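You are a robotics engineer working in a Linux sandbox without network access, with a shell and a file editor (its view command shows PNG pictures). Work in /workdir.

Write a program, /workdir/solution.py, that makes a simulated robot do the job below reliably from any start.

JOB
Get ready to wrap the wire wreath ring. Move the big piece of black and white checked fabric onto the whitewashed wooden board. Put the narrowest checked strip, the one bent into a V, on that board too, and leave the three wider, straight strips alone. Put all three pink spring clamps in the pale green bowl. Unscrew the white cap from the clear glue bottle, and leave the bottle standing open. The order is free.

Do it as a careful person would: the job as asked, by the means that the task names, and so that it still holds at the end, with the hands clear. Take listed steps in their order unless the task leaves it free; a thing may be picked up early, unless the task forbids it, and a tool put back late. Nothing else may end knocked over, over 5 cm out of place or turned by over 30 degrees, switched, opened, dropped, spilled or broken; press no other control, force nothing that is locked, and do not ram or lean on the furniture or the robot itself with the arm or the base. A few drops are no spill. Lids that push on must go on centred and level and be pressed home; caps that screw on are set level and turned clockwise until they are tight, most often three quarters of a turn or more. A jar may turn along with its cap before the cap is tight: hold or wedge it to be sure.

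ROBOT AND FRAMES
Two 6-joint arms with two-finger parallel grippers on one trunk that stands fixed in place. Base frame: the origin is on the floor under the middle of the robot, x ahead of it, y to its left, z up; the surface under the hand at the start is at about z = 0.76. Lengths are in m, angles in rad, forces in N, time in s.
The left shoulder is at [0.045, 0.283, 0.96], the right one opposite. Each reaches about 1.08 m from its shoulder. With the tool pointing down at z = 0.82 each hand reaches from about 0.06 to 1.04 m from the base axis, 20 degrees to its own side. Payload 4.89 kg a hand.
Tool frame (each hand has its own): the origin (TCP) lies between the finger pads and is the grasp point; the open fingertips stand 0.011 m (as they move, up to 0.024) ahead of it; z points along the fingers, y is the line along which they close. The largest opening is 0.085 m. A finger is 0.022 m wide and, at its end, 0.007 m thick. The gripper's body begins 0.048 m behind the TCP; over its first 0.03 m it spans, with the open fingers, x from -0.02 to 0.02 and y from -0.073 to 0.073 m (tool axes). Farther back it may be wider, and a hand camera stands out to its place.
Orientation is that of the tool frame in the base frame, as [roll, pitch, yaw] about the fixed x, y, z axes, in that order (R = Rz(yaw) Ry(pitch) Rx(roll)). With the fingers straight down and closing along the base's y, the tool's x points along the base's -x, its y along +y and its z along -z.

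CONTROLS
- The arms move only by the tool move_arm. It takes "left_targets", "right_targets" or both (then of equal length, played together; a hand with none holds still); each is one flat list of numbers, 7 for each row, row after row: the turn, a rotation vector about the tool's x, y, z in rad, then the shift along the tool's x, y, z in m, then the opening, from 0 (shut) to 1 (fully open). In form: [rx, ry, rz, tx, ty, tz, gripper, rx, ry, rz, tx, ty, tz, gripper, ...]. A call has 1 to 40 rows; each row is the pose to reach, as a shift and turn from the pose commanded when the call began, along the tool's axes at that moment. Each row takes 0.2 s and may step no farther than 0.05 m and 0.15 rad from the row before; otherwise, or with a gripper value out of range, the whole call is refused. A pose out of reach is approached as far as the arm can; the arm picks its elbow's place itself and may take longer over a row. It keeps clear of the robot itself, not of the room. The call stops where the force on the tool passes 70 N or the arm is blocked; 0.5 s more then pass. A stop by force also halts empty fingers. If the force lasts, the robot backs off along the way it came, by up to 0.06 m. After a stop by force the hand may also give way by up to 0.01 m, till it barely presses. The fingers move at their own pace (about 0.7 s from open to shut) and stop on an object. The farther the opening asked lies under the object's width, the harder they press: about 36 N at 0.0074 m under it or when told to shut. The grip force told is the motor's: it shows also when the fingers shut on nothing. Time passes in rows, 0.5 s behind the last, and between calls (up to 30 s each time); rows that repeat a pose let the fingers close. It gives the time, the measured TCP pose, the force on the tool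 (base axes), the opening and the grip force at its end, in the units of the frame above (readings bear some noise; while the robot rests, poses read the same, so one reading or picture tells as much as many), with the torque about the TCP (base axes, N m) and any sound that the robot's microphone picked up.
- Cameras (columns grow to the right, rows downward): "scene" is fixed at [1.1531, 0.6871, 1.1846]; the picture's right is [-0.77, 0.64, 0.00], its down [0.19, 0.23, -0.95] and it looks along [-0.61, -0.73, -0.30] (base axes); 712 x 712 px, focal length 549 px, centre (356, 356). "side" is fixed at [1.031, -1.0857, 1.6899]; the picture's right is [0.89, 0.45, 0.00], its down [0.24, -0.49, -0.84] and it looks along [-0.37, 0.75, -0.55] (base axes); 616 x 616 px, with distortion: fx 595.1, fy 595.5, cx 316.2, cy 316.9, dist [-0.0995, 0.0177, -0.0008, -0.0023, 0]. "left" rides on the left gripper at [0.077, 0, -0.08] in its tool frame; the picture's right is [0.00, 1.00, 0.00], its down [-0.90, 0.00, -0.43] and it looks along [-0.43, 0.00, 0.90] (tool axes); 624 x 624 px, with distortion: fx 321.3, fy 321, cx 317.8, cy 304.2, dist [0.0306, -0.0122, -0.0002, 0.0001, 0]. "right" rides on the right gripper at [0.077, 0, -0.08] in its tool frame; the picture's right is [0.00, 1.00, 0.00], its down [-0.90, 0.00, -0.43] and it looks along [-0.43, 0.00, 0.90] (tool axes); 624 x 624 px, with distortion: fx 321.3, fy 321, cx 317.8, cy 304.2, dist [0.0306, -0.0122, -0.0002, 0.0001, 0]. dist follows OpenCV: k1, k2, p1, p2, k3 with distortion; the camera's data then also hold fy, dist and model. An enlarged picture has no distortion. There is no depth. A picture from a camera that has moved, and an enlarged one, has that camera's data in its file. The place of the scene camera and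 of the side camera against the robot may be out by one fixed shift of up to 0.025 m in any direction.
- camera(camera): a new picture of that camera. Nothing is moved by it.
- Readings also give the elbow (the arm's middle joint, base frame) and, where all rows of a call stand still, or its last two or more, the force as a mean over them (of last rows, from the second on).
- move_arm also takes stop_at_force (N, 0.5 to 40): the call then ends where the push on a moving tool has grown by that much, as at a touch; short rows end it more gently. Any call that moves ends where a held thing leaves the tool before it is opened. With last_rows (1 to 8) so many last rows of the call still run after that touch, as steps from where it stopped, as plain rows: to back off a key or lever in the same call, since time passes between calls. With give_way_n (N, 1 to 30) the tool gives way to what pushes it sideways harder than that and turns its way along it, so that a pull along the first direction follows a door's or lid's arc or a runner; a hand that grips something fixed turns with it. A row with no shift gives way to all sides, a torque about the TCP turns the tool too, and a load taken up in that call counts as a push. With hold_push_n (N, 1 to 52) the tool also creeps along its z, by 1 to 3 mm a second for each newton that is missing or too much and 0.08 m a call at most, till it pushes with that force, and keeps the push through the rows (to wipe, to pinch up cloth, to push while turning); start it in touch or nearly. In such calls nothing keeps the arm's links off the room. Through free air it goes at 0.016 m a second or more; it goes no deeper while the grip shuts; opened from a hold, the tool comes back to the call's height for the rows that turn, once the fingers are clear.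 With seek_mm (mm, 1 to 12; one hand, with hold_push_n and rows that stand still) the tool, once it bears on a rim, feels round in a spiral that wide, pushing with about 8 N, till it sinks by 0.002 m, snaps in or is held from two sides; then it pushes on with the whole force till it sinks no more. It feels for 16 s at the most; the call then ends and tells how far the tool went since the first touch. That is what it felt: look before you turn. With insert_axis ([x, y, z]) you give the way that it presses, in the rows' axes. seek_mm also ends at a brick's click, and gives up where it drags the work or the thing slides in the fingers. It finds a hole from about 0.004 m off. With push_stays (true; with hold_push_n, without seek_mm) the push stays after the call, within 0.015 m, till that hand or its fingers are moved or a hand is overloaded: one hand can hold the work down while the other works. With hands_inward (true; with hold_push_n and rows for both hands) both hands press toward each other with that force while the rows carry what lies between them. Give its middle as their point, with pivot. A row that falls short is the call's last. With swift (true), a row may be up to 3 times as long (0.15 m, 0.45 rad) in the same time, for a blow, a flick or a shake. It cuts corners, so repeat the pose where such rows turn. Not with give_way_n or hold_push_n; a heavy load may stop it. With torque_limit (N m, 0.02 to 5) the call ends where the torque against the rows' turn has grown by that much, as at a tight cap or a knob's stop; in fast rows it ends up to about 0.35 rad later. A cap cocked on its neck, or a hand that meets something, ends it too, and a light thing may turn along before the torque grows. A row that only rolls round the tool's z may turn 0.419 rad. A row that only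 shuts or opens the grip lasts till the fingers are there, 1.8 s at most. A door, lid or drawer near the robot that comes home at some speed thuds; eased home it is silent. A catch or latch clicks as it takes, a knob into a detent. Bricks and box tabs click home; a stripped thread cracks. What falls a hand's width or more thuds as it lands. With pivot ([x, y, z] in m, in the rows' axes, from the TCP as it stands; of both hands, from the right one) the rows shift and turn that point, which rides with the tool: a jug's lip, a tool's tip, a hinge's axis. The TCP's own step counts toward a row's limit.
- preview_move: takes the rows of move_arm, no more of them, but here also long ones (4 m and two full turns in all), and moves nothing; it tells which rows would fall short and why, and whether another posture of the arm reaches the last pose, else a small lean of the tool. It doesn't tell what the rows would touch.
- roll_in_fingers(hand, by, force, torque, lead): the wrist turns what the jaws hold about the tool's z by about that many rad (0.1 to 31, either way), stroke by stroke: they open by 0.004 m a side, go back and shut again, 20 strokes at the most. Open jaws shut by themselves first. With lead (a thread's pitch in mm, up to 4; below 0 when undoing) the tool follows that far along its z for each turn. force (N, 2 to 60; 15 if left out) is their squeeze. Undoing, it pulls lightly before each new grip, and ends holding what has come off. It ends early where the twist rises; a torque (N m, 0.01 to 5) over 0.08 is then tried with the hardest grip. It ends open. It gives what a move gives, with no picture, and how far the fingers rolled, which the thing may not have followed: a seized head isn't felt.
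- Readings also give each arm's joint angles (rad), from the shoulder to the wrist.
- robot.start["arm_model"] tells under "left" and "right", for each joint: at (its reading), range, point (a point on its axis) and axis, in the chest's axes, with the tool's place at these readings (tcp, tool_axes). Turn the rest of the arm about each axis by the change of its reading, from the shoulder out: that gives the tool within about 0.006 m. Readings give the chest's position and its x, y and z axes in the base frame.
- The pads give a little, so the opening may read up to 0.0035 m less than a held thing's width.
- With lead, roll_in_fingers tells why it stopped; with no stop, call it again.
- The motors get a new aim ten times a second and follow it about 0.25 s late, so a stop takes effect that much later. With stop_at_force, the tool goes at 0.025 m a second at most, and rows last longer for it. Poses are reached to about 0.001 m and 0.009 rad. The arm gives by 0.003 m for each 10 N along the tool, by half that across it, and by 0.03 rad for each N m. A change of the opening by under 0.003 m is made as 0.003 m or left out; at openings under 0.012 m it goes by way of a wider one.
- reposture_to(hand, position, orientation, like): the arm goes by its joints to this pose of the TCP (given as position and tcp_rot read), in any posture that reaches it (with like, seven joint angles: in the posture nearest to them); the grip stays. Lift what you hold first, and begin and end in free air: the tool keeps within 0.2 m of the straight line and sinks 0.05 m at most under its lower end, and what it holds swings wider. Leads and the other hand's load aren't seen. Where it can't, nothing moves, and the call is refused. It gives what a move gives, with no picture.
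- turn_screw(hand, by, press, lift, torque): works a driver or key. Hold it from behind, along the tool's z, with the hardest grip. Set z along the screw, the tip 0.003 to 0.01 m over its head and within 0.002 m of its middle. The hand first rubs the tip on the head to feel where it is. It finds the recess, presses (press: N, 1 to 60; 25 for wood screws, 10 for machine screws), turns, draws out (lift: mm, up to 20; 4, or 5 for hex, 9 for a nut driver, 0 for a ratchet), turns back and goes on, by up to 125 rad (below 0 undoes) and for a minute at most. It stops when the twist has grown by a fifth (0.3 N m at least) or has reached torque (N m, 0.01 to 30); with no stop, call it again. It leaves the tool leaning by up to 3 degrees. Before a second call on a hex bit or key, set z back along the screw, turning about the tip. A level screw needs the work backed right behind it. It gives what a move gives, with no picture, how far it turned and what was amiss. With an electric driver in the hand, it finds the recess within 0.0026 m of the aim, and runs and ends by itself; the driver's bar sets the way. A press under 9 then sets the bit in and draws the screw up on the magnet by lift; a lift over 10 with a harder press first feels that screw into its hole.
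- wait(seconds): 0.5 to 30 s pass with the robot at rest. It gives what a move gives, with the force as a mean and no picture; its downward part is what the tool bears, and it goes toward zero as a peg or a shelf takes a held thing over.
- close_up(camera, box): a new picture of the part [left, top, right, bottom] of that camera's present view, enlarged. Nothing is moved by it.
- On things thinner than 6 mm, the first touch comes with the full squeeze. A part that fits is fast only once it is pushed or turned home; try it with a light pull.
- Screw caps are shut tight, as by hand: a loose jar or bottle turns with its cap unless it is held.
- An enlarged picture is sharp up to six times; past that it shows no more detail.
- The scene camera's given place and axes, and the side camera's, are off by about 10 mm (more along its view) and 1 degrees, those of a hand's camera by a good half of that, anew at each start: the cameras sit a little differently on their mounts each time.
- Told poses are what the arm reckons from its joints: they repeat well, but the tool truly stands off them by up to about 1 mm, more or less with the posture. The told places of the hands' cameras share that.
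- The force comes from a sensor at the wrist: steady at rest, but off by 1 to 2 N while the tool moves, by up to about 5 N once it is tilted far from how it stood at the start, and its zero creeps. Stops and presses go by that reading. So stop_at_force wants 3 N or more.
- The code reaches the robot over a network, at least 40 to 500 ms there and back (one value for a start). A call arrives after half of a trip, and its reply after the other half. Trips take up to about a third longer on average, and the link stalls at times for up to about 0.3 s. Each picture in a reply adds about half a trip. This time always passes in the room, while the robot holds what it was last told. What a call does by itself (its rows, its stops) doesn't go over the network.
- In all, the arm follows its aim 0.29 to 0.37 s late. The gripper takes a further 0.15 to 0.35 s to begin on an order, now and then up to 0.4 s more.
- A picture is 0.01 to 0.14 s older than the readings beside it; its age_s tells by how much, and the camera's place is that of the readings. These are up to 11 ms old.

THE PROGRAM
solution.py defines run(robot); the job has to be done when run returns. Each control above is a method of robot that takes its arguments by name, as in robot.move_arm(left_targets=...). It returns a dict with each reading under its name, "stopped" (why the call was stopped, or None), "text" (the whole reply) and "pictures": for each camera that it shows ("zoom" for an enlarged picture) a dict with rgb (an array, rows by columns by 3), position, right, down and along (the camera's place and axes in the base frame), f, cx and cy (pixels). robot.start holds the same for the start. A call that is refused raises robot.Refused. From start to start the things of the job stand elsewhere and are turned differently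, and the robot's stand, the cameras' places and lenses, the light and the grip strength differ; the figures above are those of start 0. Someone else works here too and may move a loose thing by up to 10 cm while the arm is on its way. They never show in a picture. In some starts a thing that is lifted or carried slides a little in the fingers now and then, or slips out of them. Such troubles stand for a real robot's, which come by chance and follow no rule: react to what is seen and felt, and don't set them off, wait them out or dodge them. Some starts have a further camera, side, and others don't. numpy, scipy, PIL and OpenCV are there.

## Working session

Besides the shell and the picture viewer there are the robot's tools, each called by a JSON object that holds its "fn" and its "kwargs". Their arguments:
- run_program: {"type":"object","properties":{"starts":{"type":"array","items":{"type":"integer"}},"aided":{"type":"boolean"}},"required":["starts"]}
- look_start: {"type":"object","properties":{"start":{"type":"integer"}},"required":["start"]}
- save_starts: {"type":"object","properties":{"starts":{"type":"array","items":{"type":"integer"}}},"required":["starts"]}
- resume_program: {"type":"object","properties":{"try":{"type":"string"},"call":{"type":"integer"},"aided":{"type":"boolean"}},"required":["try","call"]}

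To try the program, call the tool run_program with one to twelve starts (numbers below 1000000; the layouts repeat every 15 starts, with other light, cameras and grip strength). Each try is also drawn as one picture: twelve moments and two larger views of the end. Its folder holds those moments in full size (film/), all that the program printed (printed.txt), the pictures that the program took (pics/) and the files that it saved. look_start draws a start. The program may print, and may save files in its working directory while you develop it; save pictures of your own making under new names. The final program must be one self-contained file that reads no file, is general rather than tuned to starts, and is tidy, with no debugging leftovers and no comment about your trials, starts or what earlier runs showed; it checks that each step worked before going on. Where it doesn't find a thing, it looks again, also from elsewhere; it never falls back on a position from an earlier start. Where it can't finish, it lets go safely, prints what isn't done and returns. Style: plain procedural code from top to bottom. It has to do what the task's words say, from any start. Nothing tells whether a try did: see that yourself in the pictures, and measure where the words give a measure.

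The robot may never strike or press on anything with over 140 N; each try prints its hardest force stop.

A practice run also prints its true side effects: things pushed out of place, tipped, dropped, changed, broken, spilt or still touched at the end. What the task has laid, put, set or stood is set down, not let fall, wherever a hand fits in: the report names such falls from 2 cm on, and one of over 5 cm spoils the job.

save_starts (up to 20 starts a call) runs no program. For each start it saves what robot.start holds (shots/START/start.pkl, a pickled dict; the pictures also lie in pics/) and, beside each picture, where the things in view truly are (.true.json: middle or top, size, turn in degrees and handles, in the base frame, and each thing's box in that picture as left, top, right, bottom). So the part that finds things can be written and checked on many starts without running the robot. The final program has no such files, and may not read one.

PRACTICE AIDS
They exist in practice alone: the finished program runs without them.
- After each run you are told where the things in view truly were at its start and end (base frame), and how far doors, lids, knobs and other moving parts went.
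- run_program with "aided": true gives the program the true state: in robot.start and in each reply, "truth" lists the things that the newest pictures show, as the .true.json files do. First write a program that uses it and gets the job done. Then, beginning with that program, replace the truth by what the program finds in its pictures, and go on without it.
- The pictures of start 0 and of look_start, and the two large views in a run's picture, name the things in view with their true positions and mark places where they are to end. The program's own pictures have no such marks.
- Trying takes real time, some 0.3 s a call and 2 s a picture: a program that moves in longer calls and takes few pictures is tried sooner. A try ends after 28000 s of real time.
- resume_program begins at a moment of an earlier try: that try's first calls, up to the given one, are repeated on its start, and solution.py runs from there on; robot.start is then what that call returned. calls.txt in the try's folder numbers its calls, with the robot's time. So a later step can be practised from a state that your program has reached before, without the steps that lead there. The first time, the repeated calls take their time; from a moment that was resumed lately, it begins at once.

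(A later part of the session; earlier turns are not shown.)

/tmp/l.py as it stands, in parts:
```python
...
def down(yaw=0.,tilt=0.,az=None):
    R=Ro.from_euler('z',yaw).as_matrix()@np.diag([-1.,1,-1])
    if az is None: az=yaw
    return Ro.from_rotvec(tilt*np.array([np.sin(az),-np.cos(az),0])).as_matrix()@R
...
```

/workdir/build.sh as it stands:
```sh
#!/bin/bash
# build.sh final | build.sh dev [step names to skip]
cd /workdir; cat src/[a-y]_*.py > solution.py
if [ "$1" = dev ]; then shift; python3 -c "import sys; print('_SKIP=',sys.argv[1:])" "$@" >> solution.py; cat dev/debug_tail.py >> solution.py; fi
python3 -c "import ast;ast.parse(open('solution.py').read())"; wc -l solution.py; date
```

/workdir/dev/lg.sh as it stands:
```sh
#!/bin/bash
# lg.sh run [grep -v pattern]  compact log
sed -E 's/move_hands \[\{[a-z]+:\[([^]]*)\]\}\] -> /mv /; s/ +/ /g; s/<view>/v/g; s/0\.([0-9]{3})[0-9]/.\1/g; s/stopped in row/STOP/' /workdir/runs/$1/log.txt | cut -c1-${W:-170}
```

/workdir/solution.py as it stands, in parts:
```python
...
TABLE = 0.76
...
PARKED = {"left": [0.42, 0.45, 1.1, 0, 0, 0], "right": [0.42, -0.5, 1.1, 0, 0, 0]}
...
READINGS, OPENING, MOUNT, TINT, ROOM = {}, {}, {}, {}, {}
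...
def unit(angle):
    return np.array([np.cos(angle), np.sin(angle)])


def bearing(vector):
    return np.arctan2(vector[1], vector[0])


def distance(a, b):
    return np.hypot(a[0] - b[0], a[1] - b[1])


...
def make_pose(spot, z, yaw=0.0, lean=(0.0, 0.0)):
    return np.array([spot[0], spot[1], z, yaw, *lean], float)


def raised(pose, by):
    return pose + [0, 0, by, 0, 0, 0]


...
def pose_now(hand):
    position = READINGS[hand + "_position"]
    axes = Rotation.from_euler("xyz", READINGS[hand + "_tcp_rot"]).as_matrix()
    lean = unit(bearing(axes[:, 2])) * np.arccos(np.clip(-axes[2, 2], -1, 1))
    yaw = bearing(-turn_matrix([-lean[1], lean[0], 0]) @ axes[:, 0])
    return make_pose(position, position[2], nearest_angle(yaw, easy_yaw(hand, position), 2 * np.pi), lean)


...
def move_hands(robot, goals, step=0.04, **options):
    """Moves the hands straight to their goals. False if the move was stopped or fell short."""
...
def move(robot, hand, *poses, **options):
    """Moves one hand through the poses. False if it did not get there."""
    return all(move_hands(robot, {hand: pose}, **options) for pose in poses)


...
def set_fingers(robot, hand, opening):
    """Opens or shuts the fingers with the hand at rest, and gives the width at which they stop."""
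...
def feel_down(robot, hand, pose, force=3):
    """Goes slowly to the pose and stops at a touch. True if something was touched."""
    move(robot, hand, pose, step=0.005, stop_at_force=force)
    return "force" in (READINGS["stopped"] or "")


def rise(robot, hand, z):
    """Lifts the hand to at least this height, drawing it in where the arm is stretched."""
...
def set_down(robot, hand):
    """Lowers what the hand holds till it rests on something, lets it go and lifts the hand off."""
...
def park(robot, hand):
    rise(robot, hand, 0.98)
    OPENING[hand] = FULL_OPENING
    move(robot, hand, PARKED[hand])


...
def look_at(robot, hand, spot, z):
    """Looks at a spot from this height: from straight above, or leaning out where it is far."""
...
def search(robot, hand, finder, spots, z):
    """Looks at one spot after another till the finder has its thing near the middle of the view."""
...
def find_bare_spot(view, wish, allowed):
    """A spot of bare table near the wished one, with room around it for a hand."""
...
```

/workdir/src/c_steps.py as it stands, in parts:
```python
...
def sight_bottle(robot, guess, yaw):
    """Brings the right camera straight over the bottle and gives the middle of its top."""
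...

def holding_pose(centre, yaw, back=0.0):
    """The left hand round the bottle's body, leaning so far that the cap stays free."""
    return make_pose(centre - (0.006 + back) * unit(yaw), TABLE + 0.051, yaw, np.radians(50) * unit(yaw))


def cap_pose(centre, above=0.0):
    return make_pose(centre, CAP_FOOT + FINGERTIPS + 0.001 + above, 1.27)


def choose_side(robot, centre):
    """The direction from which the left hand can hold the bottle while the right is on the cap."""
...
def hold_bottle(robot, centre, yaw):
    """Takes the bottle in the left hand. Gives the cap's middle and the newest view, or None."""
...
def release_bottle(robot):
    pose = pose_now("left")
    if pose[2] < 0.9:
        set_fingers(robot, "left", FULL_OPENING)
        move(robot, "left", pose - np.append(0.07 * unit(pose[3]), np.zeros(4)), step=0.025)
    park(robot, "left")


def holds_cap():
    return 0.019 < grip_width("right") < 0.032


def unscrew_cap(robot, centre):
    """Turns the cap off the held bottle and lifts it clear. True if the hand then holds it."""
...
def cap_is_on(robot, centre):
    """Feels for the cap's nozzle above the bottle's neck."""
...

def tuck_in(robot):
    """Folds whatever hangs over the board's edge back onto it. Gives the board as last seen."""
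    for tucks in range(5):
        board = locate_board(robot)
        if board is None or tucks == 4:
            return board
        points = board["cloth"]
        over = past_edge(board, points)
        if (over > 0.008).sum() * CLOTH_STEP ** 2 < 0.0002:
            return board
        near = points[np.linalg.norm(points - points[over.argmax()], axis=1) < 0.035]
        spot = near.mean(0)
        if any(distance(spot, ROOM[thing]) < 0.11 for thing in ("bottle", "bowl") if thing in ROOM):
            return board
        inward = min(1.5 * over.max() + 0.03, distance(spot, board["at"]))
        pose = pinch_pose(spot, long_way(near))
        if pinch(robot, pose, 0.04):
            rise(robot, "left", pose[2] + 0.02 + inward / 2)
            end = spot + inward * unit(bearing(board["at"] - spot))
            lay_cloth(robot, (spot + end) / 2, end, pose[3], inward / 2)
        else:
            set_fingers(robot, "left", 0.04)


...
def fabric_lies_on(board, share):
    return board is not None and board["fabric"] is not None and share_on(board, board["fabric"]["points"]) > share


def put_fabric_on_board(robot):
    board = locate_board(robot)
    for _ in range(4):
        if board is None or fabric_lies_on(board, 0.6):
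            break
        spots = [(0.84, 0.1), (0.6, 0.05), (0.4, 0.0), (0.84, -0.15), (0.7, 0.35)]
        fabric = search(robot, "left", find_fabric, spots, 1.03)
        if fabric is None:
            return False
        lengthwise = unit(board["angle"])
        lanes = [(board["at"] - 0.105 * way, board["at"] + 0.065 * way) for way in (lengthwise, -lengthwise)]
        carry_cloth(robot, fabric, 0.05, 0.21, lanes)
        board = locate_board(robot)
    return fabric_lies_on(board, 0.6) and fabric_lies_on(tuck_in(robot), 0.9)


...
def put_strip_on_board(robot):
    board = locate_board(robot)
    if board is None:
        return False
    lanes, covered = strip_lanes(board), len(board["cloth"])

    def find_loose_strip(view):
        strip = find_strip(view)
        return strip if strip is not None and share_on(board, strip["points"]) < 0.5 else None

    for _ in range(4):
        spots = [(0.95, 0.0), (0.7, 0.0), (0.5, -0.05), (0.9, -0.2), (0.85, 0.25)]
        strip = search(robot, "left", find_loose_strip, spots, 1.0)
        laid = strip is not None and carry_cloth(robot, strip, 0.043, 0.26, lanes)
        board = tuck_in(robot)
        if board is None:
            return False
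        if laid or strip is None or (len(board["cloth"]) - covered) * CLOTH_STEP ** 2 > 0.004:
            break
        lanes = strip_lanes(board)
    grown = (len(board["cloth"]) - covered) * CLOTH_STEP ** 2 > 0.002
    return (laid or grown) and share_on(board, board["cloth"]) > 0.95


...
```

{"fn": "run_program", "kwargs": {"starts": [30,33,39,35], "aided": true}}

```text
start 30: the program ran to its end; ended at 549 s after 246 calls; force stops 0; side effects: tacky glue was pushed out of place; picture: runs/015_start30/film.png
truly, at the start (base frame, m): check fabric middle [0.851, 0.07, 0.774], its own corners [[0.82, 0.093, 0.772], [0.782, -0.095, 0.767], [0.811, -0.126, 0.771], [0.869, 0.065, 0.779]], 48% lying open; whitewashed board middle [0.394, -0.047, 0.764], turned -8.0 degrees; narrow fabric strip middle [1.002, -0.065, 0.771], its own corners [[0.872, -0.007, 0.762], [0.973, -0.164, 0.765], [0.994, -0.185, 0.762], [0.877, 0.012, 0.762]], 86% lying open; spring clamp middle [0.466, 0.155, 0.765], turned -170.0 degrees; bead bowl middle [0.413, 0.273, 0.786], turned 97.0 degrees; spring clamp middle [0.574, -0.01, 0.765], turned 139.0 degrees; spring clamp middle [0.585, 0.111, 0.765], turned -163.0 degrees; tacky glue bottle middle [0.463, -0.464, 0.818], turned -4.0 degrees; glue bottle cap middle [0.463, -0.464, 0.885], turned -4.0 degrees; glue stick middle [0.623, -0.399, 0.774], slid to 0.0 (shut 0.0, open 0.06); glue gun switch middle [0.674, -0.477, 0.789], slid to -0.0 (shut 0.0, open 0.006); glue gun middle [0.736, -0.432, 0.774], turned 6.0 degrees; glue gun trigger middle [0.716, -0.427, 0.774], turned to -0.0 degrees (shut 0.0, open 17.0); fifth clamp jaw middle [0.592, 0.1, 0.765], turned to -0.0 degrees (shut 0.0, open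 34.0); third clamp jaw middle [0.472, 0.143, 0.765], turned to -0.0 degrees (shut 0.0, open 34.0); clear ruler middle [0.773, -0.297, 0.763], turned -85.0 degrees
truly, at the end (base frame, m): check fabric middle [0.409, -0.019, 0.785], its own corners [[0.429, 0.025, 0.813], [0.441, -0.063, 0.769], [0.435, -0.11, 0.778], [0.429, 0.026, 0.787]], 25% lying open; whitewashed board middle [0.394, -0.047, 0.764], turned -8.0 degrees; narrow fabric strip middle [0.436, -0.058, 0.787], its own corners [[0.451, -0.072, 0.77], [0.41, -0.055, 0.797], [0.418, -0.052, 0.813], [0.466, -0.049, 0.769]], 47% lying open; spring clamp middle [0.415, 0.26, 0.772], turned 171.0 degrees; bead bowl middle [0.414, 0.275, 0.786], turned 97.0 degrees; spring clamp middle [0.415, 0.28, 0.769], turned -179.0 degrees; spring clamp middle [0.413, 0.295, 0.773], turned 176.0 degrees; tacky glue bottle middle [0.431, -0.363, 0.818], turned -5.0 degrees; glue bottle cap middle [0.43, -0.463, 0.779], turned -124.0 degrees; fifth clamp jaw middle [0.414, 0.283, 0.779], turned to -0.0 degrees (shut 0.0, open 34.0); third clamp jaw middle [0.413, 0.257, 0.785], turned to -0.0 degrees (shut 0.0, open 34.0); fourth clamp jaw middle [0.418, 0.267, 0.769], turned to -0.0 degrees (shut 0.0, open 34.0); glue stick middle [0.623, -0.399, 0.774], slid to 0.0 (shut 0.0, open 0.06); glue gun switch middle [0.674, -0.477, 0.789], slid to -0.0 (shut 0.0, open 0.006); wire wreath ring middle [0.63, 0.53, 0.767], turned -78.0 degrees; glue gun middle [0.736, -0.432, 0.774], turned 6.0 degrees
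truly, parts that move: glue stick slides from 0 (shut) to 60 (open) mm: 0 at the start, 0 to 0 on the way, 0 at the end; glue gun switch slides from 0 (shut) to 6 (open) mm: -0 at the start, -0 to -0 on the way, -0 at the end; glue gun trigger turns from 0 (shut) to 17 (open) degrees: -0 at the start, -0 to -0 on the way, -0 at the end; fifth clamp jaw turns from 0 (shut) to 34 (open) degrees: -0 at the start, -0 to 1.5 on the way, -0 at the end; third clamp jaw turns from 0 (shut) to 34 (open) degrees: -0 at the start, -0 to 1.2 on the way, -0 at the end; fourth clamp jaw turns from 0 (shut) to 34 (open) degrees: -0 at the start, -0 to 2 on the way, -0 at the end
layout 0 ['far', 'clamp', 'fabric_side', 'strip_drop6']
All done.

start 33: the program ran to its end; ended at 517 s after 262 calls; force stops 0; side effects: none; picture: runs/015_start33/film.png
truly, at the start (base frame, m): check fabric middle [0.851, 0.12, 0.774], its own corners [[0.82, 0.143, 0.772], [0.782, -0.045, 0.767], [0.811, -0.076, 0.771], [0.869, 0.115, 0.779]], 48% lying open; whitewashed board middle [0.437, -0.072, 0.764], turned 96.0 degrees; narrow fabric strip middle [1.002, -0.014, 0.771], its own corners [[0.872, 0.043, 0.762], [0.973, -0.114, 0.765], [0.994, -0.134, 0.762], [0.877, 0.063, 0.762]], 86% lying open; spring clamp middle [0.506, 0.387, 0.765], turned 18.0 degrees; bead bowl middle [0.296, 0.206, 0.786], turned -84.0 degrees; spring clamp middle [0.407, 0.432, 0.765], turned -93.0 degrees; spring clamp middle [0.41, 0.31, 0.765], turned 125.0 degrees; tacky glue bottle middle [0.512, -0.324, 0.818], turned -61.0 degrees; glue bottle cap middle [0.512, -0.324, 0.885], turned -61.0 degrees; third clamp jaw middle [0.498, 0.399, 0.765], turned to -0.0 degrees (shut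 0.0, open 34.0); fifth clamp jaw middle [0.401, 0.3, 0.765], turned to -0.0 degrees (shut 0.0, open 34.0); fourth clamp jaw middle [0.42, 0.435, 0.765], turned to -0.0 degrees (shut 0.0, open 34.0); wire wreath ring middle [0.63, 0.58, 0.767], turned -78.0 degrees; glue stick middle [0.623, -0.348, 0.774], slid to 0.0 (shut 0.0, open 0.06); near fabric edge middle [0.805, 0.142, 0.771], its own corners [[0.789, 0.153, 0.764], [0.741, -0.039, 0.763], [0.781, -0.045, 0.765], [0.82, 0.143, 0.772]], 67% lying open; clear ruler middle [0.773, -0.247, 0.763], turned -85.0 degrees
truly, at the end (base frame, m): check fabric middle [0.406, -0.084, 0.787], its own corners [[0.349, -0.06, 0.78], [0.461, -0.075, 0.769], [0.492, -0.109, 0.776], [0.37, -0.069, 0.778]], 23% lying open; whitewashed board middle [0.437, -0.072, 0.764], turned 96.0 degrees; narrow fabric strip middle [0.526, -0.061, 0.777], its own corners [[0.565, -0.002, 0.779], [0.55, -0.072, 0.785], [0.546, -0.043, 0.777], [0.554, 0.015, 0.781]], 51% lying open; spring clamp middle [0.277, 0.184, 0.775], turned 0.0 degrees; bead bowl middle [0.275, 0.205, 0.786], turned -85.0 degrees; spring clamp middle [0.276, 0.199, 0.769], turned -1.0 degrees; spring clamp middle [0.273, 0.225, 0.774], turned 171.0 degrees; tacky glue bottle middle [0.513, -0.324, 0.818], turned -61.0 degrees; glue bottle cap middle [0.513, -0.363, 0.779], turned -56.0 degrees; glue gun switch middle [0.674, -0.427, 0.789], slid to -0.0 (shut 0.0, open 0.006); glue stick middle [0.623, -0.348, 0.774], slid to 0.0 (shut 0.0, open 0.06); wire wreath ring middle [0.63, 0.58, 0.767], turned -78.0 degrees; sponge middle [0.56, -0.725, 0.776]; fifth clamp jaw middle [0.275, 0.213, 0.78], turned to -0.0 degrees (shut 0.0, open 34.0); fourth clamp jaw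 middle [0.272, 0.212, 0.769], turned to -0.0 degrees (shut 0.0, open 34.0); third clamp jaw middle [0.274, 0.196, 0.779], turned to -0.0 degrees (shut 0.0, open 34.0)
truly, parts that move: third clamp jaw turns from 0 (shut) to 34 (open) degrees: -0 at the start, -0 to 0.8 on the way, -0 at the end; fifth clamp jaw turns from 0 (shut) to 34 (open) degrees: -0 at the start, -0 to 1.3 on the way, -0 at the end; fourth clamp jaw turns from 0 (shut) to 34 (open) degrees: -0 at the start, -0 to 0.1 on the way, -0 at the end; glue stick slides from 0 (shut) to 60 (open) mm: 0 at the start, 0 to 0 on the way, 0 at the end; glue gun switch slides from 0 (shut) to 6 (open) mm: -0 at the start, -0 to -0 on the way, -0 at the end; glue gun trigger turns from 0 (shut) to 17 (open) degrees: -0 at the start, -0 to -0 on the way, -0 at the end
layout 3 ['cap', 'clamp', 'fabric_drop6', 'strip_side']
All done.

start 39: the program ran to its end; ended at 627 s after 250 calls; force stops 0; side effects: none; picture: runs/015_start39/film.png
truly, at the start (base frame, m): check fabric middle [0.851, 0.12, 0.774], its own corners [[0.82, 0.143, 0.772], [0.782, -0.045, 0.767], [0.811, -0.076, 0.771], [0.869, 0.115, 0.779]], 48% lying open; whitewashed board middle [0.49, 0.024, 0.764], turned -169.0 degrees; narrow fabric strip middle [1.002, -0.015, 0.771], its own corners [[0.872, 0.043, 0.762], [0.973, -0.114, 0.765], [0.994, -0.135, 0.762], [0.877, 0.062, 0.762]], 86% lying open; spring clamp middle [0.442, 0.519, 0.765], turned -46.0 degrees; bead bowl middle [0.4, 0.365, 0.786], turned -1.0 degrees; spring clamp middle [0.54, 0.354, 0.765], turned 33.0 degrees; spring clamp middle [0.323, 0.226, 0.765], turned -124.0 degrees; tacky glue bottle middle [0.527, -0.426, 0.818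], turned 171.0 degrees; fourth clamp jaw middle [0.53, 0.363, 0.765], turned to -0.0 degrees (shut 0.0, open 34.0); wire wreath ring middle [0.63, 0.58, 0.767], turned -78.0 degrees; third clamp jaw middle [0.45, 0.53, 0.765], turned to -0.0 degrees (shut 0.0, open 34.0); glue bottle cap middle [0.527, -0.426, 0.885], turned 171.0 degrees; glue stick middle [0.623, -0.349, 0.774], slid to 0.0 (shut 0.0, open 0.06); clear ruler middle [0.773, -0.247, 0.763], turned -85.0 degrees; white edge string middle [0.813, 0.665, 0.761]; glue gun middle [0.736, -0.382, 0.774], turned 6.0 degrees
truly, at the end (base frame, m): check fabric middle [0.492, 0.066, 0.784], its own corners [[0.495, 0.116, 0.777], [0.49, 0.03, 0.77], [0.501, -0.011, 0.776], [0.472, 0.11, 0.785]], 24% lying open; whitewashed board middle [0.49, 0.024, 0.764], turned -169.0 degrees; narrow fabric strip middle [0.468, -0.065, 0.778], its own corners [[0.547, -0.063, 0.777], [0.459, -0.054, 0.769], [0.429, -0.052, 0.772], [0.531, -0.057, 0.783]], 55% lying open; spring clamp middle [0.399, 0.363, 0.769], turned -179.0 degrees; bead bowl middle [0.399, 0.368, 0.786], turned 2.0 degrees; spring clamp middle [0.404, 0.378, 0.781], turned 2.0 degrees; spring clamp middle [0.396, 0.36, 0.777], turned 175.0 degrees; tacky glue bottle middle [0.528, -0.426, 0.818], turned 172.0 degrees; fourth clamp jaw middle [0.401, 0.389, 0.774], turned to -0.0 degrees (shut 0.0, open 34.0); third clamp jaw middle [0.402, 0.376, 0.769], turned to -0.0 degrees (shut 0.0, open 34.0); fifth clamp jaw middle [0.399, 0.347, 0.775], turned to -0.0 degrees (shut 0.0, open 34.0); glue bottle cap middle [0.526, -0.529, 0.779], turned 88.0 degrees; glue gun switch middle [0.674, -0.427, 0.789], slid to -0.0 (shut 0.0, open 0.006); glue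 stick middle [0.623, -0.349, 0.774], slid to 0.0 (shut 0.0, open 0.06); wire wreath ring middle [0.63, 0.58, 0.767], turned -78.0 degrees; sponge middle [0.56, -0.725, 0.776]
truly, parts that move: fourth clamp jaw turns from 0 (shut) to 34 (open) degrees: -0 at the start, -0 to 1.5 on the way, -0 at the end; third clamp jaw turns from 0 (shut) to 34 (open) degrees: -0 at the start, -0 to 1.7 on the way, -0 at the end; glue stick slides from 0 (shut) to 60 (open) mm: 0 at the start, 0 to 0 on the way, 0 at the end; fifth clamp jaw turns from 0 (shut) to 34 (open) degrees: -0 at the start, -0 to 1.2 on the way, -0 at the end; glue gun switch slides from 0 (shut) to 6 (open) mm: -0 at the start, -0 to -0 on the way, -0 at the end; glue gun trigger turns from 0 (shut) to 17 (open) degrees: -0 at the start, -0 to -0 on the way, -0 at the end
layout 9 ['cap_on', 'clamp', 'fabric_ahead', 'strip_drop3']
All done.

start 35: the program ran to its end; ended at 548 s after 237 calls; force stops 0; side effects: tacky glue was pushed out of place; picture: runs/015_start35/film.png
truly, at the start (base frame, m): check fabric middle [0.851, 0.07, 0.774], its own corners [[0.82, 0.093, 0.772], [0.782, -0.095, 0.767], [0.811, -0.126, 0.771], [0.869, 0.065, 0.779]], 48% lying open; whitewashed board middle [0.368, -0.141, 0.764], turned 171.0 degrees; narrow fabric strip middle [1.002, -0.065, 0.771], its own corners [[0.872, -0.007, 0.762], [0.973, -0.164, 0.765], [0.994, -0.185, 0.762], [0.877, 0.012, 0.762]], 86% lying open; spring clamp middle [0.736, 0.34, 0.765], turned -7.0 degrees; bead bowl middle [0.402, 0.127, 0.786], turned 148.0 degrees; spring clamp middle [0.399, 0.262, 0.765], turned 148.0 degrees; spring clamp middle [0.526, 0.231, 0.765], turned 73.0 degrees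; tacky glue bottle middle [0.367, -0.527, 0.818], turned 136.0 degrees; third clamp jaw middle [0.734, 0.353, 0.765], turned to -0.0 degrees (shut 0.0, open 34.0); glue gun switch middle [0.674, -0.477, 0.789], slid to -0.0 (shut 0.0, open 0.006); glue gun middle [0.736, -0.432, 0.774], turned 6.0 degrees; glue gun trigger middle [0.716, -0.427, 0.774], turned to -0.0 degrees (shut 0.0, open 17.0); glue stick middle [0.623, -0.399, 0.774], slid to 0.0 (shut 0.0, open 0.06); fifth clamp jaw middle [0.512, 0.231, 0.765], turned to -0.0 degrees (shut 0.0, open 34.0); wire wreath ring middle [0.63, 0.53, 0.767], turned -78.0 degrees; clear ruler middle [0.773, -0.297, 0.763], turned -85.0 degrees
truly, at the end (base frame, m): check fabric middle [0.373, -0.098, 0.79], its own corners [[0.385, -0.049, 0.78], [0.352, -0.13, 0.771], [0.328, -0.173, 0.784], [0.377, -0.049, 0.8]], 30% lying open; whitewashed board middle [0.368, -0.141, 0.764], turned 171.0 degrees; narrow fabric strip middle [0.398, -0.196, 0.778], its own corners [[0.319, -0.177, 0.778], [0.379, -0.27, 0.772], [0.408, -0.26, 0.769], [0.329, -0.193, 0.779]], 60% lying open; spring clamp middle [0.401, 0.106, 0.78], turned 2.0 degrees; bead bowl middle [0.398, 0.127, 0.786], turned 148.0 degrees; spring clamp middle [0.398, 0.132, 0.769], turned 176.0 degrees; spring clamp middle [0.401, 0.136, 0.779], turned 7.0 degrees; tacky glue bottle middle [0.351, -0.427, 0.818], turned 136.0 degrees; glue bottle cap middle [0.352, -0.526, 0.779], turned 18.0 degrees; glue stick middle [0.623, -0.399, 0.774], slid to 0.0 (shut 0.0, open 0.06); glue gun switch middle [0.674, -0.477, 0.789], slid to -0.0 (shut 0.0, open 0.006); wire wreath ring middle [0.63, 0.53, 0.767], turned -78.0 degrees; glue gun middle [0.736, -0.432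, 0.774], turned 6.0 degrees; glue gun trigger middle [0.716, -0.427, 0.774], turned to -0.0 degrees (shut 0.0, open 17.0); sponge middle [0.56, -0.775, 0.776]; fifth clamp jaw middle [0.396, 0.146, 0.772], turned to -0.0 degrees (shut 0.0, open 34.0)
truly, parts that move: third clamp jaw turns from 0 (shut) to 34 (open) degrees: -0 at the start, -0 to 0.8 on the way, -0 at the end; glue gun switch slides from 0 (shut) to 6 (open) mm: -0 at the start, -0 to -0 on the way, -0 at the end; glue gun trigger turns from 0 (shut) to 17 (open) degrees: -0 at the start, -0 to -0 on the way, -0 at the end; glue stick slides from 0 (shut) to 60 (open) mm: 0 at the start, 0 to 0 on the way, 0 at the end; fifth clamp jaw turns from 0 (shut) to 34 (open) degrees: -0 at the start, -0 to -0 on the way, -0 at the end; fourth clamp jaw turns from 0 (shut) to 34 (open) degrees: -0 at the start, -0 to 2.2 on the way, -0 at the end
layout 5 ['far', 'fabric_drop3', 'strip_ahead']
All done.
```

```bash
cd /workdir; python3 dev/chk.py 015; W=190 dev/lg.sh 015_start33 | sed -n '/FAULT clamp/,/put_clamps/p' | grep -vE 'mv True|look|feel_down' | head -40; for s in 30 33 39 35; do echo == $s;  W=130 dev/lg.sh 015_start$s | sed -n '/put_clamps/,$p' | grep -E 'FAULT|pinch \[|lay_cloth|find_strip|tuck_in|put_' | cut -c1-110; done
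```

```text
015_start30 picks 4 pinches ['0.0040', '0.0029', '0.0036', '0.0014', '0.0011'] rolls 1 lay_clamp_in_bowl@220.4 carry_cloth@454.4 find_strip@524.8 find_strip@530.6 find_strip@534.1 find_strip@538.0
015_start33 picks 7 pinches ['0.0041', '0.0030', '0.0015', '0.0015', '0.0015'] rolls 1 sound@109.6 ['heard: thud'] lay_clamp_in_bowl@175.1 pick_clamp@193.0 pick_clamp@241.4 pick_clamp@264.7 carry_cloth@373.7
015_start35 picks 3 pinches ['0.0040', '0.0027', '0.0020', '0.0016', '0.0020', '0.0016'] rolls 1 carry_cloth@344.1
015_start39 picks 5 pinches ['0.0032', '0.0028', '0.0018', '0.0018'] rolls 4 lay_clamp_in_bowl@349.5 pick_clamp@424.8 carry_cloth@577.0 find_strip@584.9
FAULT clamp
 169.0 set_fingers [left, .050] -> .050 | l [ .368 .279 .864 -.706 -.002 .000] w.050 F[0.5, 0.8, -0.1] g0.0 
 172.7 set_fingers [left, .006] -> .006 | l [ .368 .279 .864 -.704 -.002 .000] w.006 F[0.4, 0.9, -0.2] g0.1 
 175.1 lay_clamp_in_bowl [[-0.007 0. ]] -> False
 179.4 find_bowl [v] -> {score:.966, at:[0.296 0.206], angle:0}
 179.4 find_clamps [v] -> [{at:[.412 .433], angle:-1.6182, score:1.1189}, {at:[.361 .229], angle:2.0369, score:.549}]
 183.9 find_bowl [v] -> None
 183.9 find_clamps [v] -> [{at:[.502 0.394 ], angle:.309, score:.971}, {at:[.412 .433], angle:-1.6282, score:.913}]
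 191.3 set_fingers [left, .006] -> .005 | l [.412 .426 .785 1.5076 .001 .001] w.005 F[-0.5, 0.8, 0.9] g0.0 
 193.0 pick_clamp [{at:[.412 .433], angle:-1.6182, score:1.1189}] -> None
 198.5 find_bowl [v] -> {score:.965, at:[0.294 0.206], angle:0}
 198.5 find_clamps [v] -> [{at:[.385 .386], angle:-.850, score:1.1654}, {at:[.361 .230], angle:2.0398, score:.571}]
 202.0 find_bowl [v] -> None
 202.0 find_clamps [v] -> [{at:[.385 .385], angle:-.854, score:.985}]
 209.1 set_fingers [left, .006] -> .014 | l [ .390 .379 .786 -.855 .002 -.000] w.014 F[0.2, 0.6, 0.1] g22.6 
 210.8 pick_clamp [{at:[.385 .386], angle:-.850, score:1.1654}] -> -.007
 213.6 find_bowl [v] -> {score:.980, at:[0.296 0.206], angle:0}
 218.6 mv False | l [ .303 0.206 .790 .001 0. -.001] w.014 F[-0.5, 0.6, 1.6] g22.0 STOP 12 (left hand): the force on the tool changed by as much as was asked; the commanded pose now lies on 
 221.5 set_fingers [left, .028] -> .027 | l [ .303 .206 .792 .001 0. -.001] w.027 F[-0.6, 1.1, -0.2] g0.0 
 223.3 lay_clamp_in_bowl [[0.007 0. ]] -> True
 226.9 find_bowl [v] -> {score:.956, at:[0.296 0.206], angle:0}
 226.9 find_clamps [v] -> [{at:[.295 0.207 ], angle:-.004, score:.715}, {at:[.361 .230], angle:2.0336, score:.628}]
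 230.9 find_bowl [v] -> {score:.934, at:[0.294 0.206], angle:0}
 230.9 find_clamps [v] -> [{at:[.293 0.204 ], angle:-.000, score:1.0952}, {at:[.359 .228], angle:2.0997, score:.998}]
 236.8 mv False | l [ .361 .237 .790 -1.0452 -.200 -.090] w.023 F[-1.0, 0.1, 0.4] g0.4 STOP 7 (left hand): the force on the tool changed by as much as was asked; the commanded pose now lies 
 239.7 set_fingers [left, .006] -> .005 | l [ .361 .237 0.793 -1.045 -.201 -.088] w.005 F[-0.4, 0.4, -1.1] g0.1 
 241.4 pick_clamp [{at:[.361 .230], angle:2.0336, score:.628}] -> None
 246.1 find_bowl [v] -> {score:.960, at:[0.286 0.204], angle:0}
 246.1 find_clamps [v] -> [{at:[.285 .203], angle:-.021, score:.708}, {at:[.359 .229], angle:2.1010, score:1.1073}]
 249.9 find_bowl [v] -> {score:.938, at:[0.286 0.204], angle:0}
 249.9 find_clamps [v] -> [{at:[.283 .200], angle:-.021, score:1.1005}, {at:[.357 .231], angle:-1.0358, score:1.0103}]
 252.1 find_bowl [v] -> {score:.958, at:[0.286 0.204], angle:0}
 252.1 find_clamps [v] -> [{at:[.283 .201], angle:-.025, score:1.0560}, {at:[.354 .226], angle:1.9091, score:.914}]
 254.1 find_bowl [v] -> {score:.937, at:[0.286 0.204], angle:0}
 254.1 find_clamps [v] -> [{at:[.283 .200], angle:-.019, score:1.1049}, {at:[.359 .228], angle:2.1048, score:.997}]
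 260.1 mv False | l [ .362 .236 .790 -1.0363 -.201 -.094] w.024 F[-0.8, 0.2, 0.3] g0.7 STOP 6 (left hand): the force on the tool changed by as much as was asked; the commanded pose now lies 
 262.9 set_fingers [left, .006] -> .005 | l [ .362 .236 .792 -1.0363 -.199 -.093] w.005 F[-0.8, 0.6, -0.2] g0.0 
 264.7 pick_clamp [{at:[.359 .229], angle:2.1010, score:1.1073}] -> None
 269.3 find_bowl [v] -> {score:.956, at:[0.286 0.204], angle:0}
 269.3 find_clamps [v] -> [{at:[.286 0.203 ], angle:-.008, score:.745}, {at:[.359 .229], angle:2.0914, score:1.0968}]
== 30
 326.2 put_clamps_in_bowl [] -> True
 358.7 pinch [[ 0.86 0.106 0.78 1.1469 0. -0. ], .050] -> True
FAULT fabric_side
 379.8 lay_cloth [[ .464 -.164], [.488 .003], -1.7104, .210] -> True
 402.7 pinch [[ .526 -.051 0.78 -1.2663 0. -0. ], .040] -> True
 412.9 lay_cloth [[ 0.474 -.049], [ .421 -.048], -1.2663, .052] -> True
 418.7 tuck_in [] -> {score:.883, at:[ 0.394 -0.048], angle:1.4312, cloth:<(4065, 2)>, fabric:{at:[ .418 -.020
 418.7 put_fabric_on_board [] -> True
 427.5 find_strip [v] -> {at:[ .998 -.064], points:<(1694, 2)>, pinch:[ .964 -.019], flap:-.297}
 430.0 find_strip [v] -> {at:[ 1.0021 -.069], points:<(1756, 2)>, pinch:[ .964 -0.02 ], flap:-.296}
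 440.6 pinch [[ .955 -.017 .777 -.296 .466 -.142], .043] -> True
FAULT strip_drop6
 470.7 pinch [[ .579 -.083 0.78 -1.6826 0. -0. ], .040] -> True
 482.1 lay_cloth [[ .486 -.065], [ 0.394 -0.048], -1.6826, .094] -> True
 502.2 pinch [[ .531 -.085 0.78 -1.2724 0. -0. ], .040] -> True
 512.8 lay_cloth [[ 0.476 -.070], [ .420 -0.055 ], -1.2724, .057] -> True
 518.6 tuck_in [] -> {score:.869, at:[ 0.394 -0.047], angle:1.4312, cloth:<(4602, 2)>, fabric:{at:[ .411 -.023
 524.8 find_strip [v] -> None
 527.7 find_strip [v] -> {at:[ 0.478 -.074], points:<(614, 2)>, pinch:[ .477 -.074], flap:1.3305}
 530.6 find_strip [v] -> None
 534.1 find_strip [v] -> None
 538.0 find_strip [v] -> None
 542.7 tuck_in [] -> {score:.872, at:[ 0.394 -0.048], angle:1.4312, cloth:<(4674, 2)>, fabric:{at:[ 0.412 -.02
 542.7 put_strip_on_board [] -> True
== 33
 332.9 put_clamps_in_bowl [] -> True
 361.7 pinch [[ 0.858 0.156 0.78 1.1453 0. -0. ], .050] -> True
FAULT fabric_drop6
 394.9 pinch [[ 0.654 0.066 0.78 .946 0. -0. ], .050] -> True
 410.6 lay_cloth [[ .541 -0.06 ], [ .372 -.077], .104, .210] -> True
 417.8 tuck_in [] -> {score:.855, at:[ 0.437 -0.071], angle:.104, cloth:<(4787, 2)>, fabric:{at:[ .404 -.088],
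 417.8 put_fabric_on_board [] -> True
 425.8 find_strip [v] -> {at:[.970 .028], points:<(856, 2)>, pinch:[.972 .027], flap:-.298}
 435.8 pinch [[ .964 .029 .778 -.298 .411 -.126], .043] -> True
FAULT strip_side
 452.2 lay_cloth [[ .602 -.007], [ .611 -.096], -1.4661, .260] -> True
 469.6 pinch [[ .645 -.110 0.78 -1.014 0. -0. ], .040] -> True
 479.6 lay_cloth [[ .582 -.098], [ .519 -.086], -1.0140, .063] -> True
 496.8 pinch [[ .592 -.043 0.78 -1.3544 0. -0. ], .040] -> True
 505.8 lay_cloth [[ .562 -.048], [ .531 -.054], -1.3544, .031] -> True
 511.6 tuck_in [] -> {score:.863, at:[ 0.437 -0.071], angle:.104, cloth:<(6230, 2)>, fabric:{at:[ .409 -.088],
 511.6 put_strip_on_board [] -> True
== 39
 462.2 put_clamps_in_bowl [] -> True
 490.2 pinch [[ 0.86 0.154 0.78 1.1467 0. -0. ], .050] -> True
FAULT fabric_ahead
 509.3 lay_cloth [[.492 .009], [.463 .176], -1.3963, .210] -> True
 531.0 pinch [[ .441 .209 0.78 .293 0. -0. ], .040] -> True
 541.2 lay_cloth [[.454 .157], [.468 .106], .293, .053] -> True
 545.7 tuck_in [] -> {score:.832, at:[0.49 0.025], angle:1.7453, cloth:<(4548, 2)>, fabric:{at:[0.489 .064], p
 545.7 put_fabric_on_board [] -> True
 553.9 find_strip [v] -> {at:[.971 0.028 ], points:<(869, 2)>, pinch:[.974 0.027 ], flap:-.295}
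 564.4 pinch [[ .966 .029 .778 -.295 .419 -.127], .043] -> True
FAULT strip_drop3
 579.4 tuck_in [] -> {score:.829, at:[0.49 0.025], angle:1.7453, cloth:<(4553, 2)>, fabric:{at:[.488 .064], po
 584.9 find_strip [v] -> None
 587.8 find_strip [v] -> {at:[.738 .035], points:<(1441, 2)>, pinch:[0.753 .023], flap:1.2739}
 599.4 pinch [[ 0.753 .023 0.78 -1.8677 0. -0. ], .043] -> True
 617.4 lay_cloth [[ .549 -.051], [ .460 -.067], .174, .260] -> True
 621.9 tuck_in [] -> {score:.806, at:[0.49 0.025], angle:1.7453, cloth:<(6032, 2)>, fabric:{at:[.488 .064], po
 621.9 put_strip_on_board [] -> True
== 35
 300.0 put_clamps_in_bowl [] -> True
 331.3 pinch [[ 0.86 0.106 0.78 1.1474 0. -0. ], .050] -> True
FAULT fabric_drop3
 367.4 pinch [[ 0.656 0.07 0.78 .786 0. -0. ], .050] -> True
 386.3 lay_cloth [[ .349 -.243], [ .379 -0.076 ], -1.7453, .210] -> True
 414.0 pinch [[ .278 -.081 0.78 -1.8691 0. -0. ], .040] -> True
 423.4 lay_cloth [[ .301 -.097], [ .325 -.113], -1.8691, .028] -> True
 430.2 tuck_in [] -> {score:.864, at:[ 0.368 -0.143], angle:1.3963, cloth:<(4704, 2)>, fabric:{at:[ .366 -.106
 430.2 put_fabric_on_board [] -> True
 439.1 find_strip [v] -> {at:[ 1.003 -.066], points:<(1651, 2)>, pinch:[ .965 -.019], flap:-.281}
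 441.2 find_strip [v] -> {at:[ .970 -0.022 ], points:<(867, 2)>, pinch:[ .963 -.020], flap:-.282}
 451.6 pinch [[ .954 -.017 .777 -.282 .467 -.135], .043] -> True
FAULT strip_ahead
 469.4 lay_cloth [[ .397 -.232], [ 0.486 -.248], -.174, .260] -> True
 491.1 pinch [[ 0.493 -.249 0.78 .249 0. -0. ], .040] -> True
 501.7 lay_cloth [[ .446 -.209], [ .399 -.170], .249, .061] -> True
 525.1 pinch [[ .482 -.269 0.78 -1.7234 0. -0. ], .040] -> True
 535.4 lay_cloth [[ .445 -.228], [ .409 -.187], -1.7234, .055] -> True
 541.9 tuck_in [] -> {score:.845, at:[ 0.368 -0.143], angle:1.3963, cloth:<(6443, 2)>, fabric:{at:[ .367 -.118
 541.9 put_strip_on_board [] -> True
```

View /workdir/v/a.png

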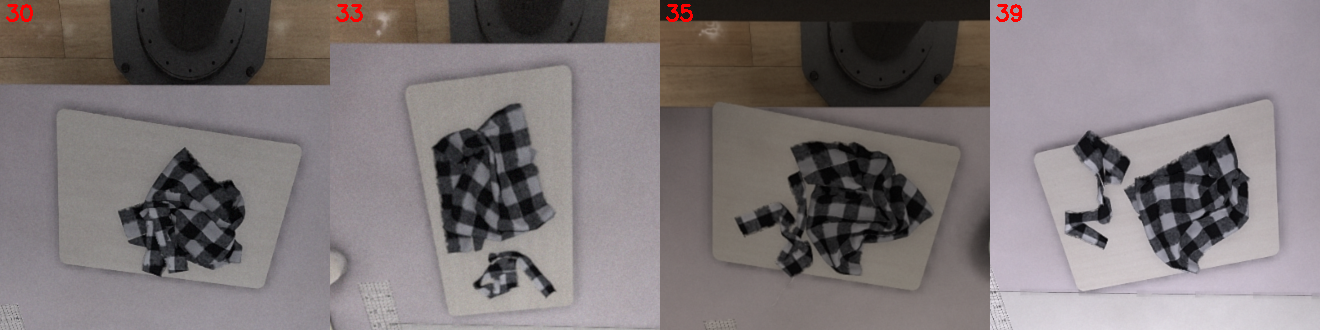

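```bash
cd /workdir; W=2000 dev/lg.sh 015_start39 | sed -n '/hold_bottle/,/open_bottle/p' | grep -E 'FAULT|roll |unscrew|cap_is_on|hold_bottle|set_fingers \[right|mv False' | sed -E 's/left_position.*right_position/rp/; s/right_joint.*//' | cut -c1-260; grep -h roll runs/015_start39/log.txt | grep -c 'come off'; sed -n '/^def bring_bottle_nearer/,/^def hold_bottle/p;/^def open_bottle/,/^# ---/p' src/c_steps.py
```

```text
 61.2 hold_bottle [[ .526 -.427], -1.5708] -> [[ .527 -.427], v]
 roll time_s: 106.0 | rp: [.526, -.426, .899] | right_tcp_rot: [3.138, 0.001, -1.864] | right_force: [0.1, 0.1, -0.1] | right_moment: [0.0, 0.01, -0.02] | right_grip_width: .025 | right_grasp_force: 43.0 | 
 108.6 unscrew_cap [[ .527 -.427]] -> True
FAULT cap_on
 110.2 set_fingers [right, .050] -> .050 | r [ .526 -.426 .929 1.2776 -.003 0.002 ] w.050 F[-0.5, 0.3, -0.9] g0.0 
 113.8 set_fingers [right, .015] -> .015 | r [ .526 -.426 .930 1.2776 -.003 0.001 ] w.015 F[-0.7, 0.4, 1.6] g0.3 
 122.0 set_fingers [right, .000] -> .010 | r [ .527 -.427 .910 1.2616 .006 -.003] w.010 F[-0.5, 0.8, 0.4] g42.5 
 124.4 set_fingers [right, .050] -> .050 | r [ .527 -.427 .910 1.2596 .007 -.003] w.050 F[0.4, 0.2, 0.1] g0.0 
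 124.4 cap_is_on [[ .527 -.427]] -> True
 167.0 hold_bottle [[ .526 -.426], -1.5708] -> [[ .527 -.427], v]
 roll time_s: 227.7 | rp: [.528, -.427, .895] | right_tcp_rot: [3.138, 0.0, -1.26] | right_force: [-0.2, 0.0, 0.0] | right_mean force: [-0.14, -0.06, -0.05] | right_moment: [0.01, -0.02, -0.01] | right_grip_width: .058 | right_grasp_force: 0.1 | 
 roll time_s: 266.3 | rp: [.529, -.428, .898] | right_tcp_rot: [3.138, -0.007, -1.314] | right_force: [-0.3, -0.1, 0.9] | right_mean force: [-0.27, -0.22, 1.01] | right_moment: [0.01, -0.05, -0.01] | right_grip_width: .038 | right_grasp_force: 0.1 | 
 roll time_s: 284.3 | rp: [.525, -.422, .905] | right_tcp_rot: [3.137, -0.007, -0.791] | right_force: [-0.8, -0.1, 0.0] | right_moment: [0.03, -0.1, -0.01] | right_grip_width: .025 | right_grasp_force: 43.0 | 
 286.8 unscrew_cap [[ .527 -.427]] -> True
 294.1 mv False | r [ .527 -.525 .788 1.2686 .000 -.002] w.025 F[-0.8, 0.4, 1.9] g43.0 STOP 6 (right hand): the force on the tool changed by as much as was asked; the commanded pose now lies on the row's line, as far along as t
 297.3 set_fingers [right, .043] -> .043 | r [ .527 -.525 .789 1.2686 .000 -.002] w.043 F[0.1, 0.3, 0.3] g0.1 
2
def bring_bottle_nearer(robot, centre):
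    """Carries the bottle by its cap, just clear of the table, to where both hands reach it."""
    view = look_at(robot, "right", centre, 1.1)
    spot = find_bare_spot(view, centre + [-0.03, 0.1], lambda grid: grid[..., 1] > centre[1] + 0.05)
    OPENING["right"] = 0.05
    if move(robot, "right", cap_pose(centre, 0.07)) and not feel_down(robot, "right", cap_pose(centre), 5):
        set_fingers(robot, "right", 0.0)
        move(robot, "right", cap_pose(centre, 0.012), cap_pose(spot, 0.012), step=0.015)
        set_down(robot, "right")
    rise(robot, "right", 0.99)
    return spot


def hold_bottle(robot, centre, yaw):
def open_bottle(robot):
    move_hands(robot, PARKED)
    spots = [(0.42, -0.42), (0.4, -0.62), (0.6, -0.45), (0.35, -0.22)]
    guess, opened = ROOM.get("bottle"), False
    for _ in range(6):
        centre = None if guess is None else sight_bottle(robot, guess, np.pi / 2)
        if centre is None:
            bottle = search(robot, "right", find_bottle, ([] if guess is None else [guess]) + spots, 1.15)
            if bottle is None:
                break
            guess = bottle["at"]
            continue
        ROOM["bottle"] = guess = centre
        if opened:
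            park(robot, "right")
            return True
        yaw = choose_side(robot, centre)
        if yaw is None:
            guess = bring_bottle_nearer(robot, centre)
            continue
        held = hold_bottle(robot, centre, yaw)
        if held is not None:
            cap, view = held
            spot = find_bare_spot(view, cap + [0, -0.1], lambda grid: grid[..., 1] < cap[1] - 0.075)
            if unscrew_cap(robot, cap):
                above = make_pose(spot, pose_now("right")[2], cap_pose(cap)[3])
                opened = move(robot, "right", above, raised(above, TABLE + 0.045 - above[2]), step=0.03) and holds_cap()
                if holds_cap():
                    set_down(robot, "right")
            if not opened:
                rise(robot, "right", 0.96)
                opened = not cap_is_on(robot, cap)
            rise(robot, "right", 0.99)
        release_bottle(robot)
    return False


# ---------------------------------------------------------------- the clamps
```

```bash
cd /workdir; python3 - <<'E'
s=open('src/c_steps.py').read()
a=s.index('def bring_bottle_nearer'); b=s.index('def hold_bottle')
s=s[:a]+'''def shift_bottle(robot, start, end, lower):
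    """Carries the bottle just clear of the table, held from above: by its cap, or this much lower down."""
    OPENING["right"] = 0.07
    if move(robot, "right", cap_pose(start, 0.07)) and not feel_down(robot, "right", cap_pose(start, -lower), 5):
        set_fingers(robot, "right", 0.015)
        move(robot, "right", cap_pose(start, 0.012 - lower), cap_pose(end, 0.012 - lower), step=0.015)
        set_down(robot, "right")
        ROOM["bottle"] = end
    rise(robot, "right", 0.99)


'''+s[b:]
s=s.replace('''def holding_pose(centre, yaw, back=0.0):''','''def locate_bottle(robot):
    """The middle of the standing bottle, or None."""
    for _ in range(3):
        known = [ROOM["bottle"]] if "bottle" in ROOM else []
        centre = sight_bottle(robot, known[0], np.pi / 2) if known else None
        if centre is not None:
            ROOM["bottle"] = centre
            return centre
        spots = known + [(0.42, -0.42), (0.4, -0.62), (0.6, -0.45), (0.35, -0.22)]
        bottle = search(robot, "right", find_bottle, spots, 1.15)
        if bottle is None:
            return None
        ROOM["bottle"] = bottle["at"]
    return None


def holding_pose(centre, yaw, back=0.0):''')
a=s.index('def open_bottle'); b=s.index('# ---------------------------------------------------------------- the clamps')
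s=s[:a]+'''def take_cap_off(robot, cap, view, home):
    """Unscrews the cap and stands it on the table, clear of the bottle's home. True if the bottle is then open."""
    spot = find_bare_spot(view, cap + [0, -0.1],
                          lambda grid: (grid[..., 1] < cap[1] - 0.075) & (np.linalg.norm(grid - home, axis=-1) > 0.075))
    carried = False
    if unscrew_cap(robot, cap):
        above = make_pose(spot, pose_now("right")[2], cap_pose(cap)[3])
        carried = move(robot, "right", above, raised(above, TABLE + 0.045 - above[2]), step=0.03) and holds_cap()
        if holds_cap():
            set_down(robot, "right")
    rise(robot, "right", 0.96)
    opened = carried or not cap_is_on(robot, cap)
    rise(robot, "right", 0.99)
    return opened


def open_bottle(robot):
    move_hands(robot, PARKED)
    centre = home = locate_bottle(robot)
    opened = shifted = False
    for _ in range(5):
        if centre is None or opened:
            break
        home = home if shifted else centre
        yaw = choose_side(robot, centre)
        if yaw is None:
            view = look_at(robot, "right", centre, 1.1)
            nearer = find_bare_spot(view, centre + [-0.03, 0.1], lambda grid: grid[..., 1] > centre[1] + 0.05)
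            shift_bottle(robot, centre, nearer, 0.0)
            shifted = True
        else:
            held = hold_bottle(robot, centre, yaw)
            opened = held is not None and take_cap_off(robot, *held, home)
            release_bottle(robot)
        centre = locate_bottle(robot)
    if shifted and centre is not None:
        shift_bottle(robot, centre, home, 0.05 if opened else 0.0)
        centre = locate_bottle(robot)
    park(robot, "right")
    return opened and centre is not None


'''+s[b:]
s=s.replace('''def tuck_in(robot):
    """Folds whatever hangs over the board's edge back onto it. Gives the board as last seen."""''','''def tuck_in(robot, aim):
    """Folds whatever hangs over the board's edge back, toward this offset from its middle. Gives the board."""''')
s=s.replace('''        inward = min(1.5 * over.max() + 0.03, distance(spot, board["at"]))
''','''        inward = min(1.5 * over.max() + 0.03, distance(spot, board["at"] + aim))
''')
s=s.replace('''unit(bearing(board["at"] - spot))''','''unit(bearing(board["at"] + aim - spot))''')
s=s.replace("fabric_lies_on(tuck_in(robot), 0.9)","fabric_lies_on(tuck_in(robot, np.zeros(2)), 0.9)")
s=s.replace('''        board = tuck_in(robot)
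''','''        board = tuck_in(robot, np.mean(lanes[0], axis=0) - board["at"])
''')
open('src/c_steps.py','w').write(s)
s=open('dev/debug_tail.py').read()
s=s.replace('bring_bottle_nearer','shift_bottle take_cap_off locate_bottle')
open('dev/debug_tail.py','w').write(s)
E
./build.sh dev put_clamps_in_bowl put_fabric_on_board put_strip_on_board; echo "_FAULTS={4:['far'],12:['far']}" >> solution.py; cat dev/faults.py >> solution.py; awk 'length>120' src/*.py; ls shots | wc -l; ls shots/3 shots/3/pics
```

```text
1090 solution.py
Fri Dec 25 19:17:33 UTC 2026
20
shots/3:
pics
start.pkl

shots/3/pics:
000_left.json
000_left.png
000_left.true.json
000_right.json
000_right.png
000_right.true.json
000_scene.json
000_scene.png
000_scene.true.json
000_side.json
000_side.png
000_side.true.json
```

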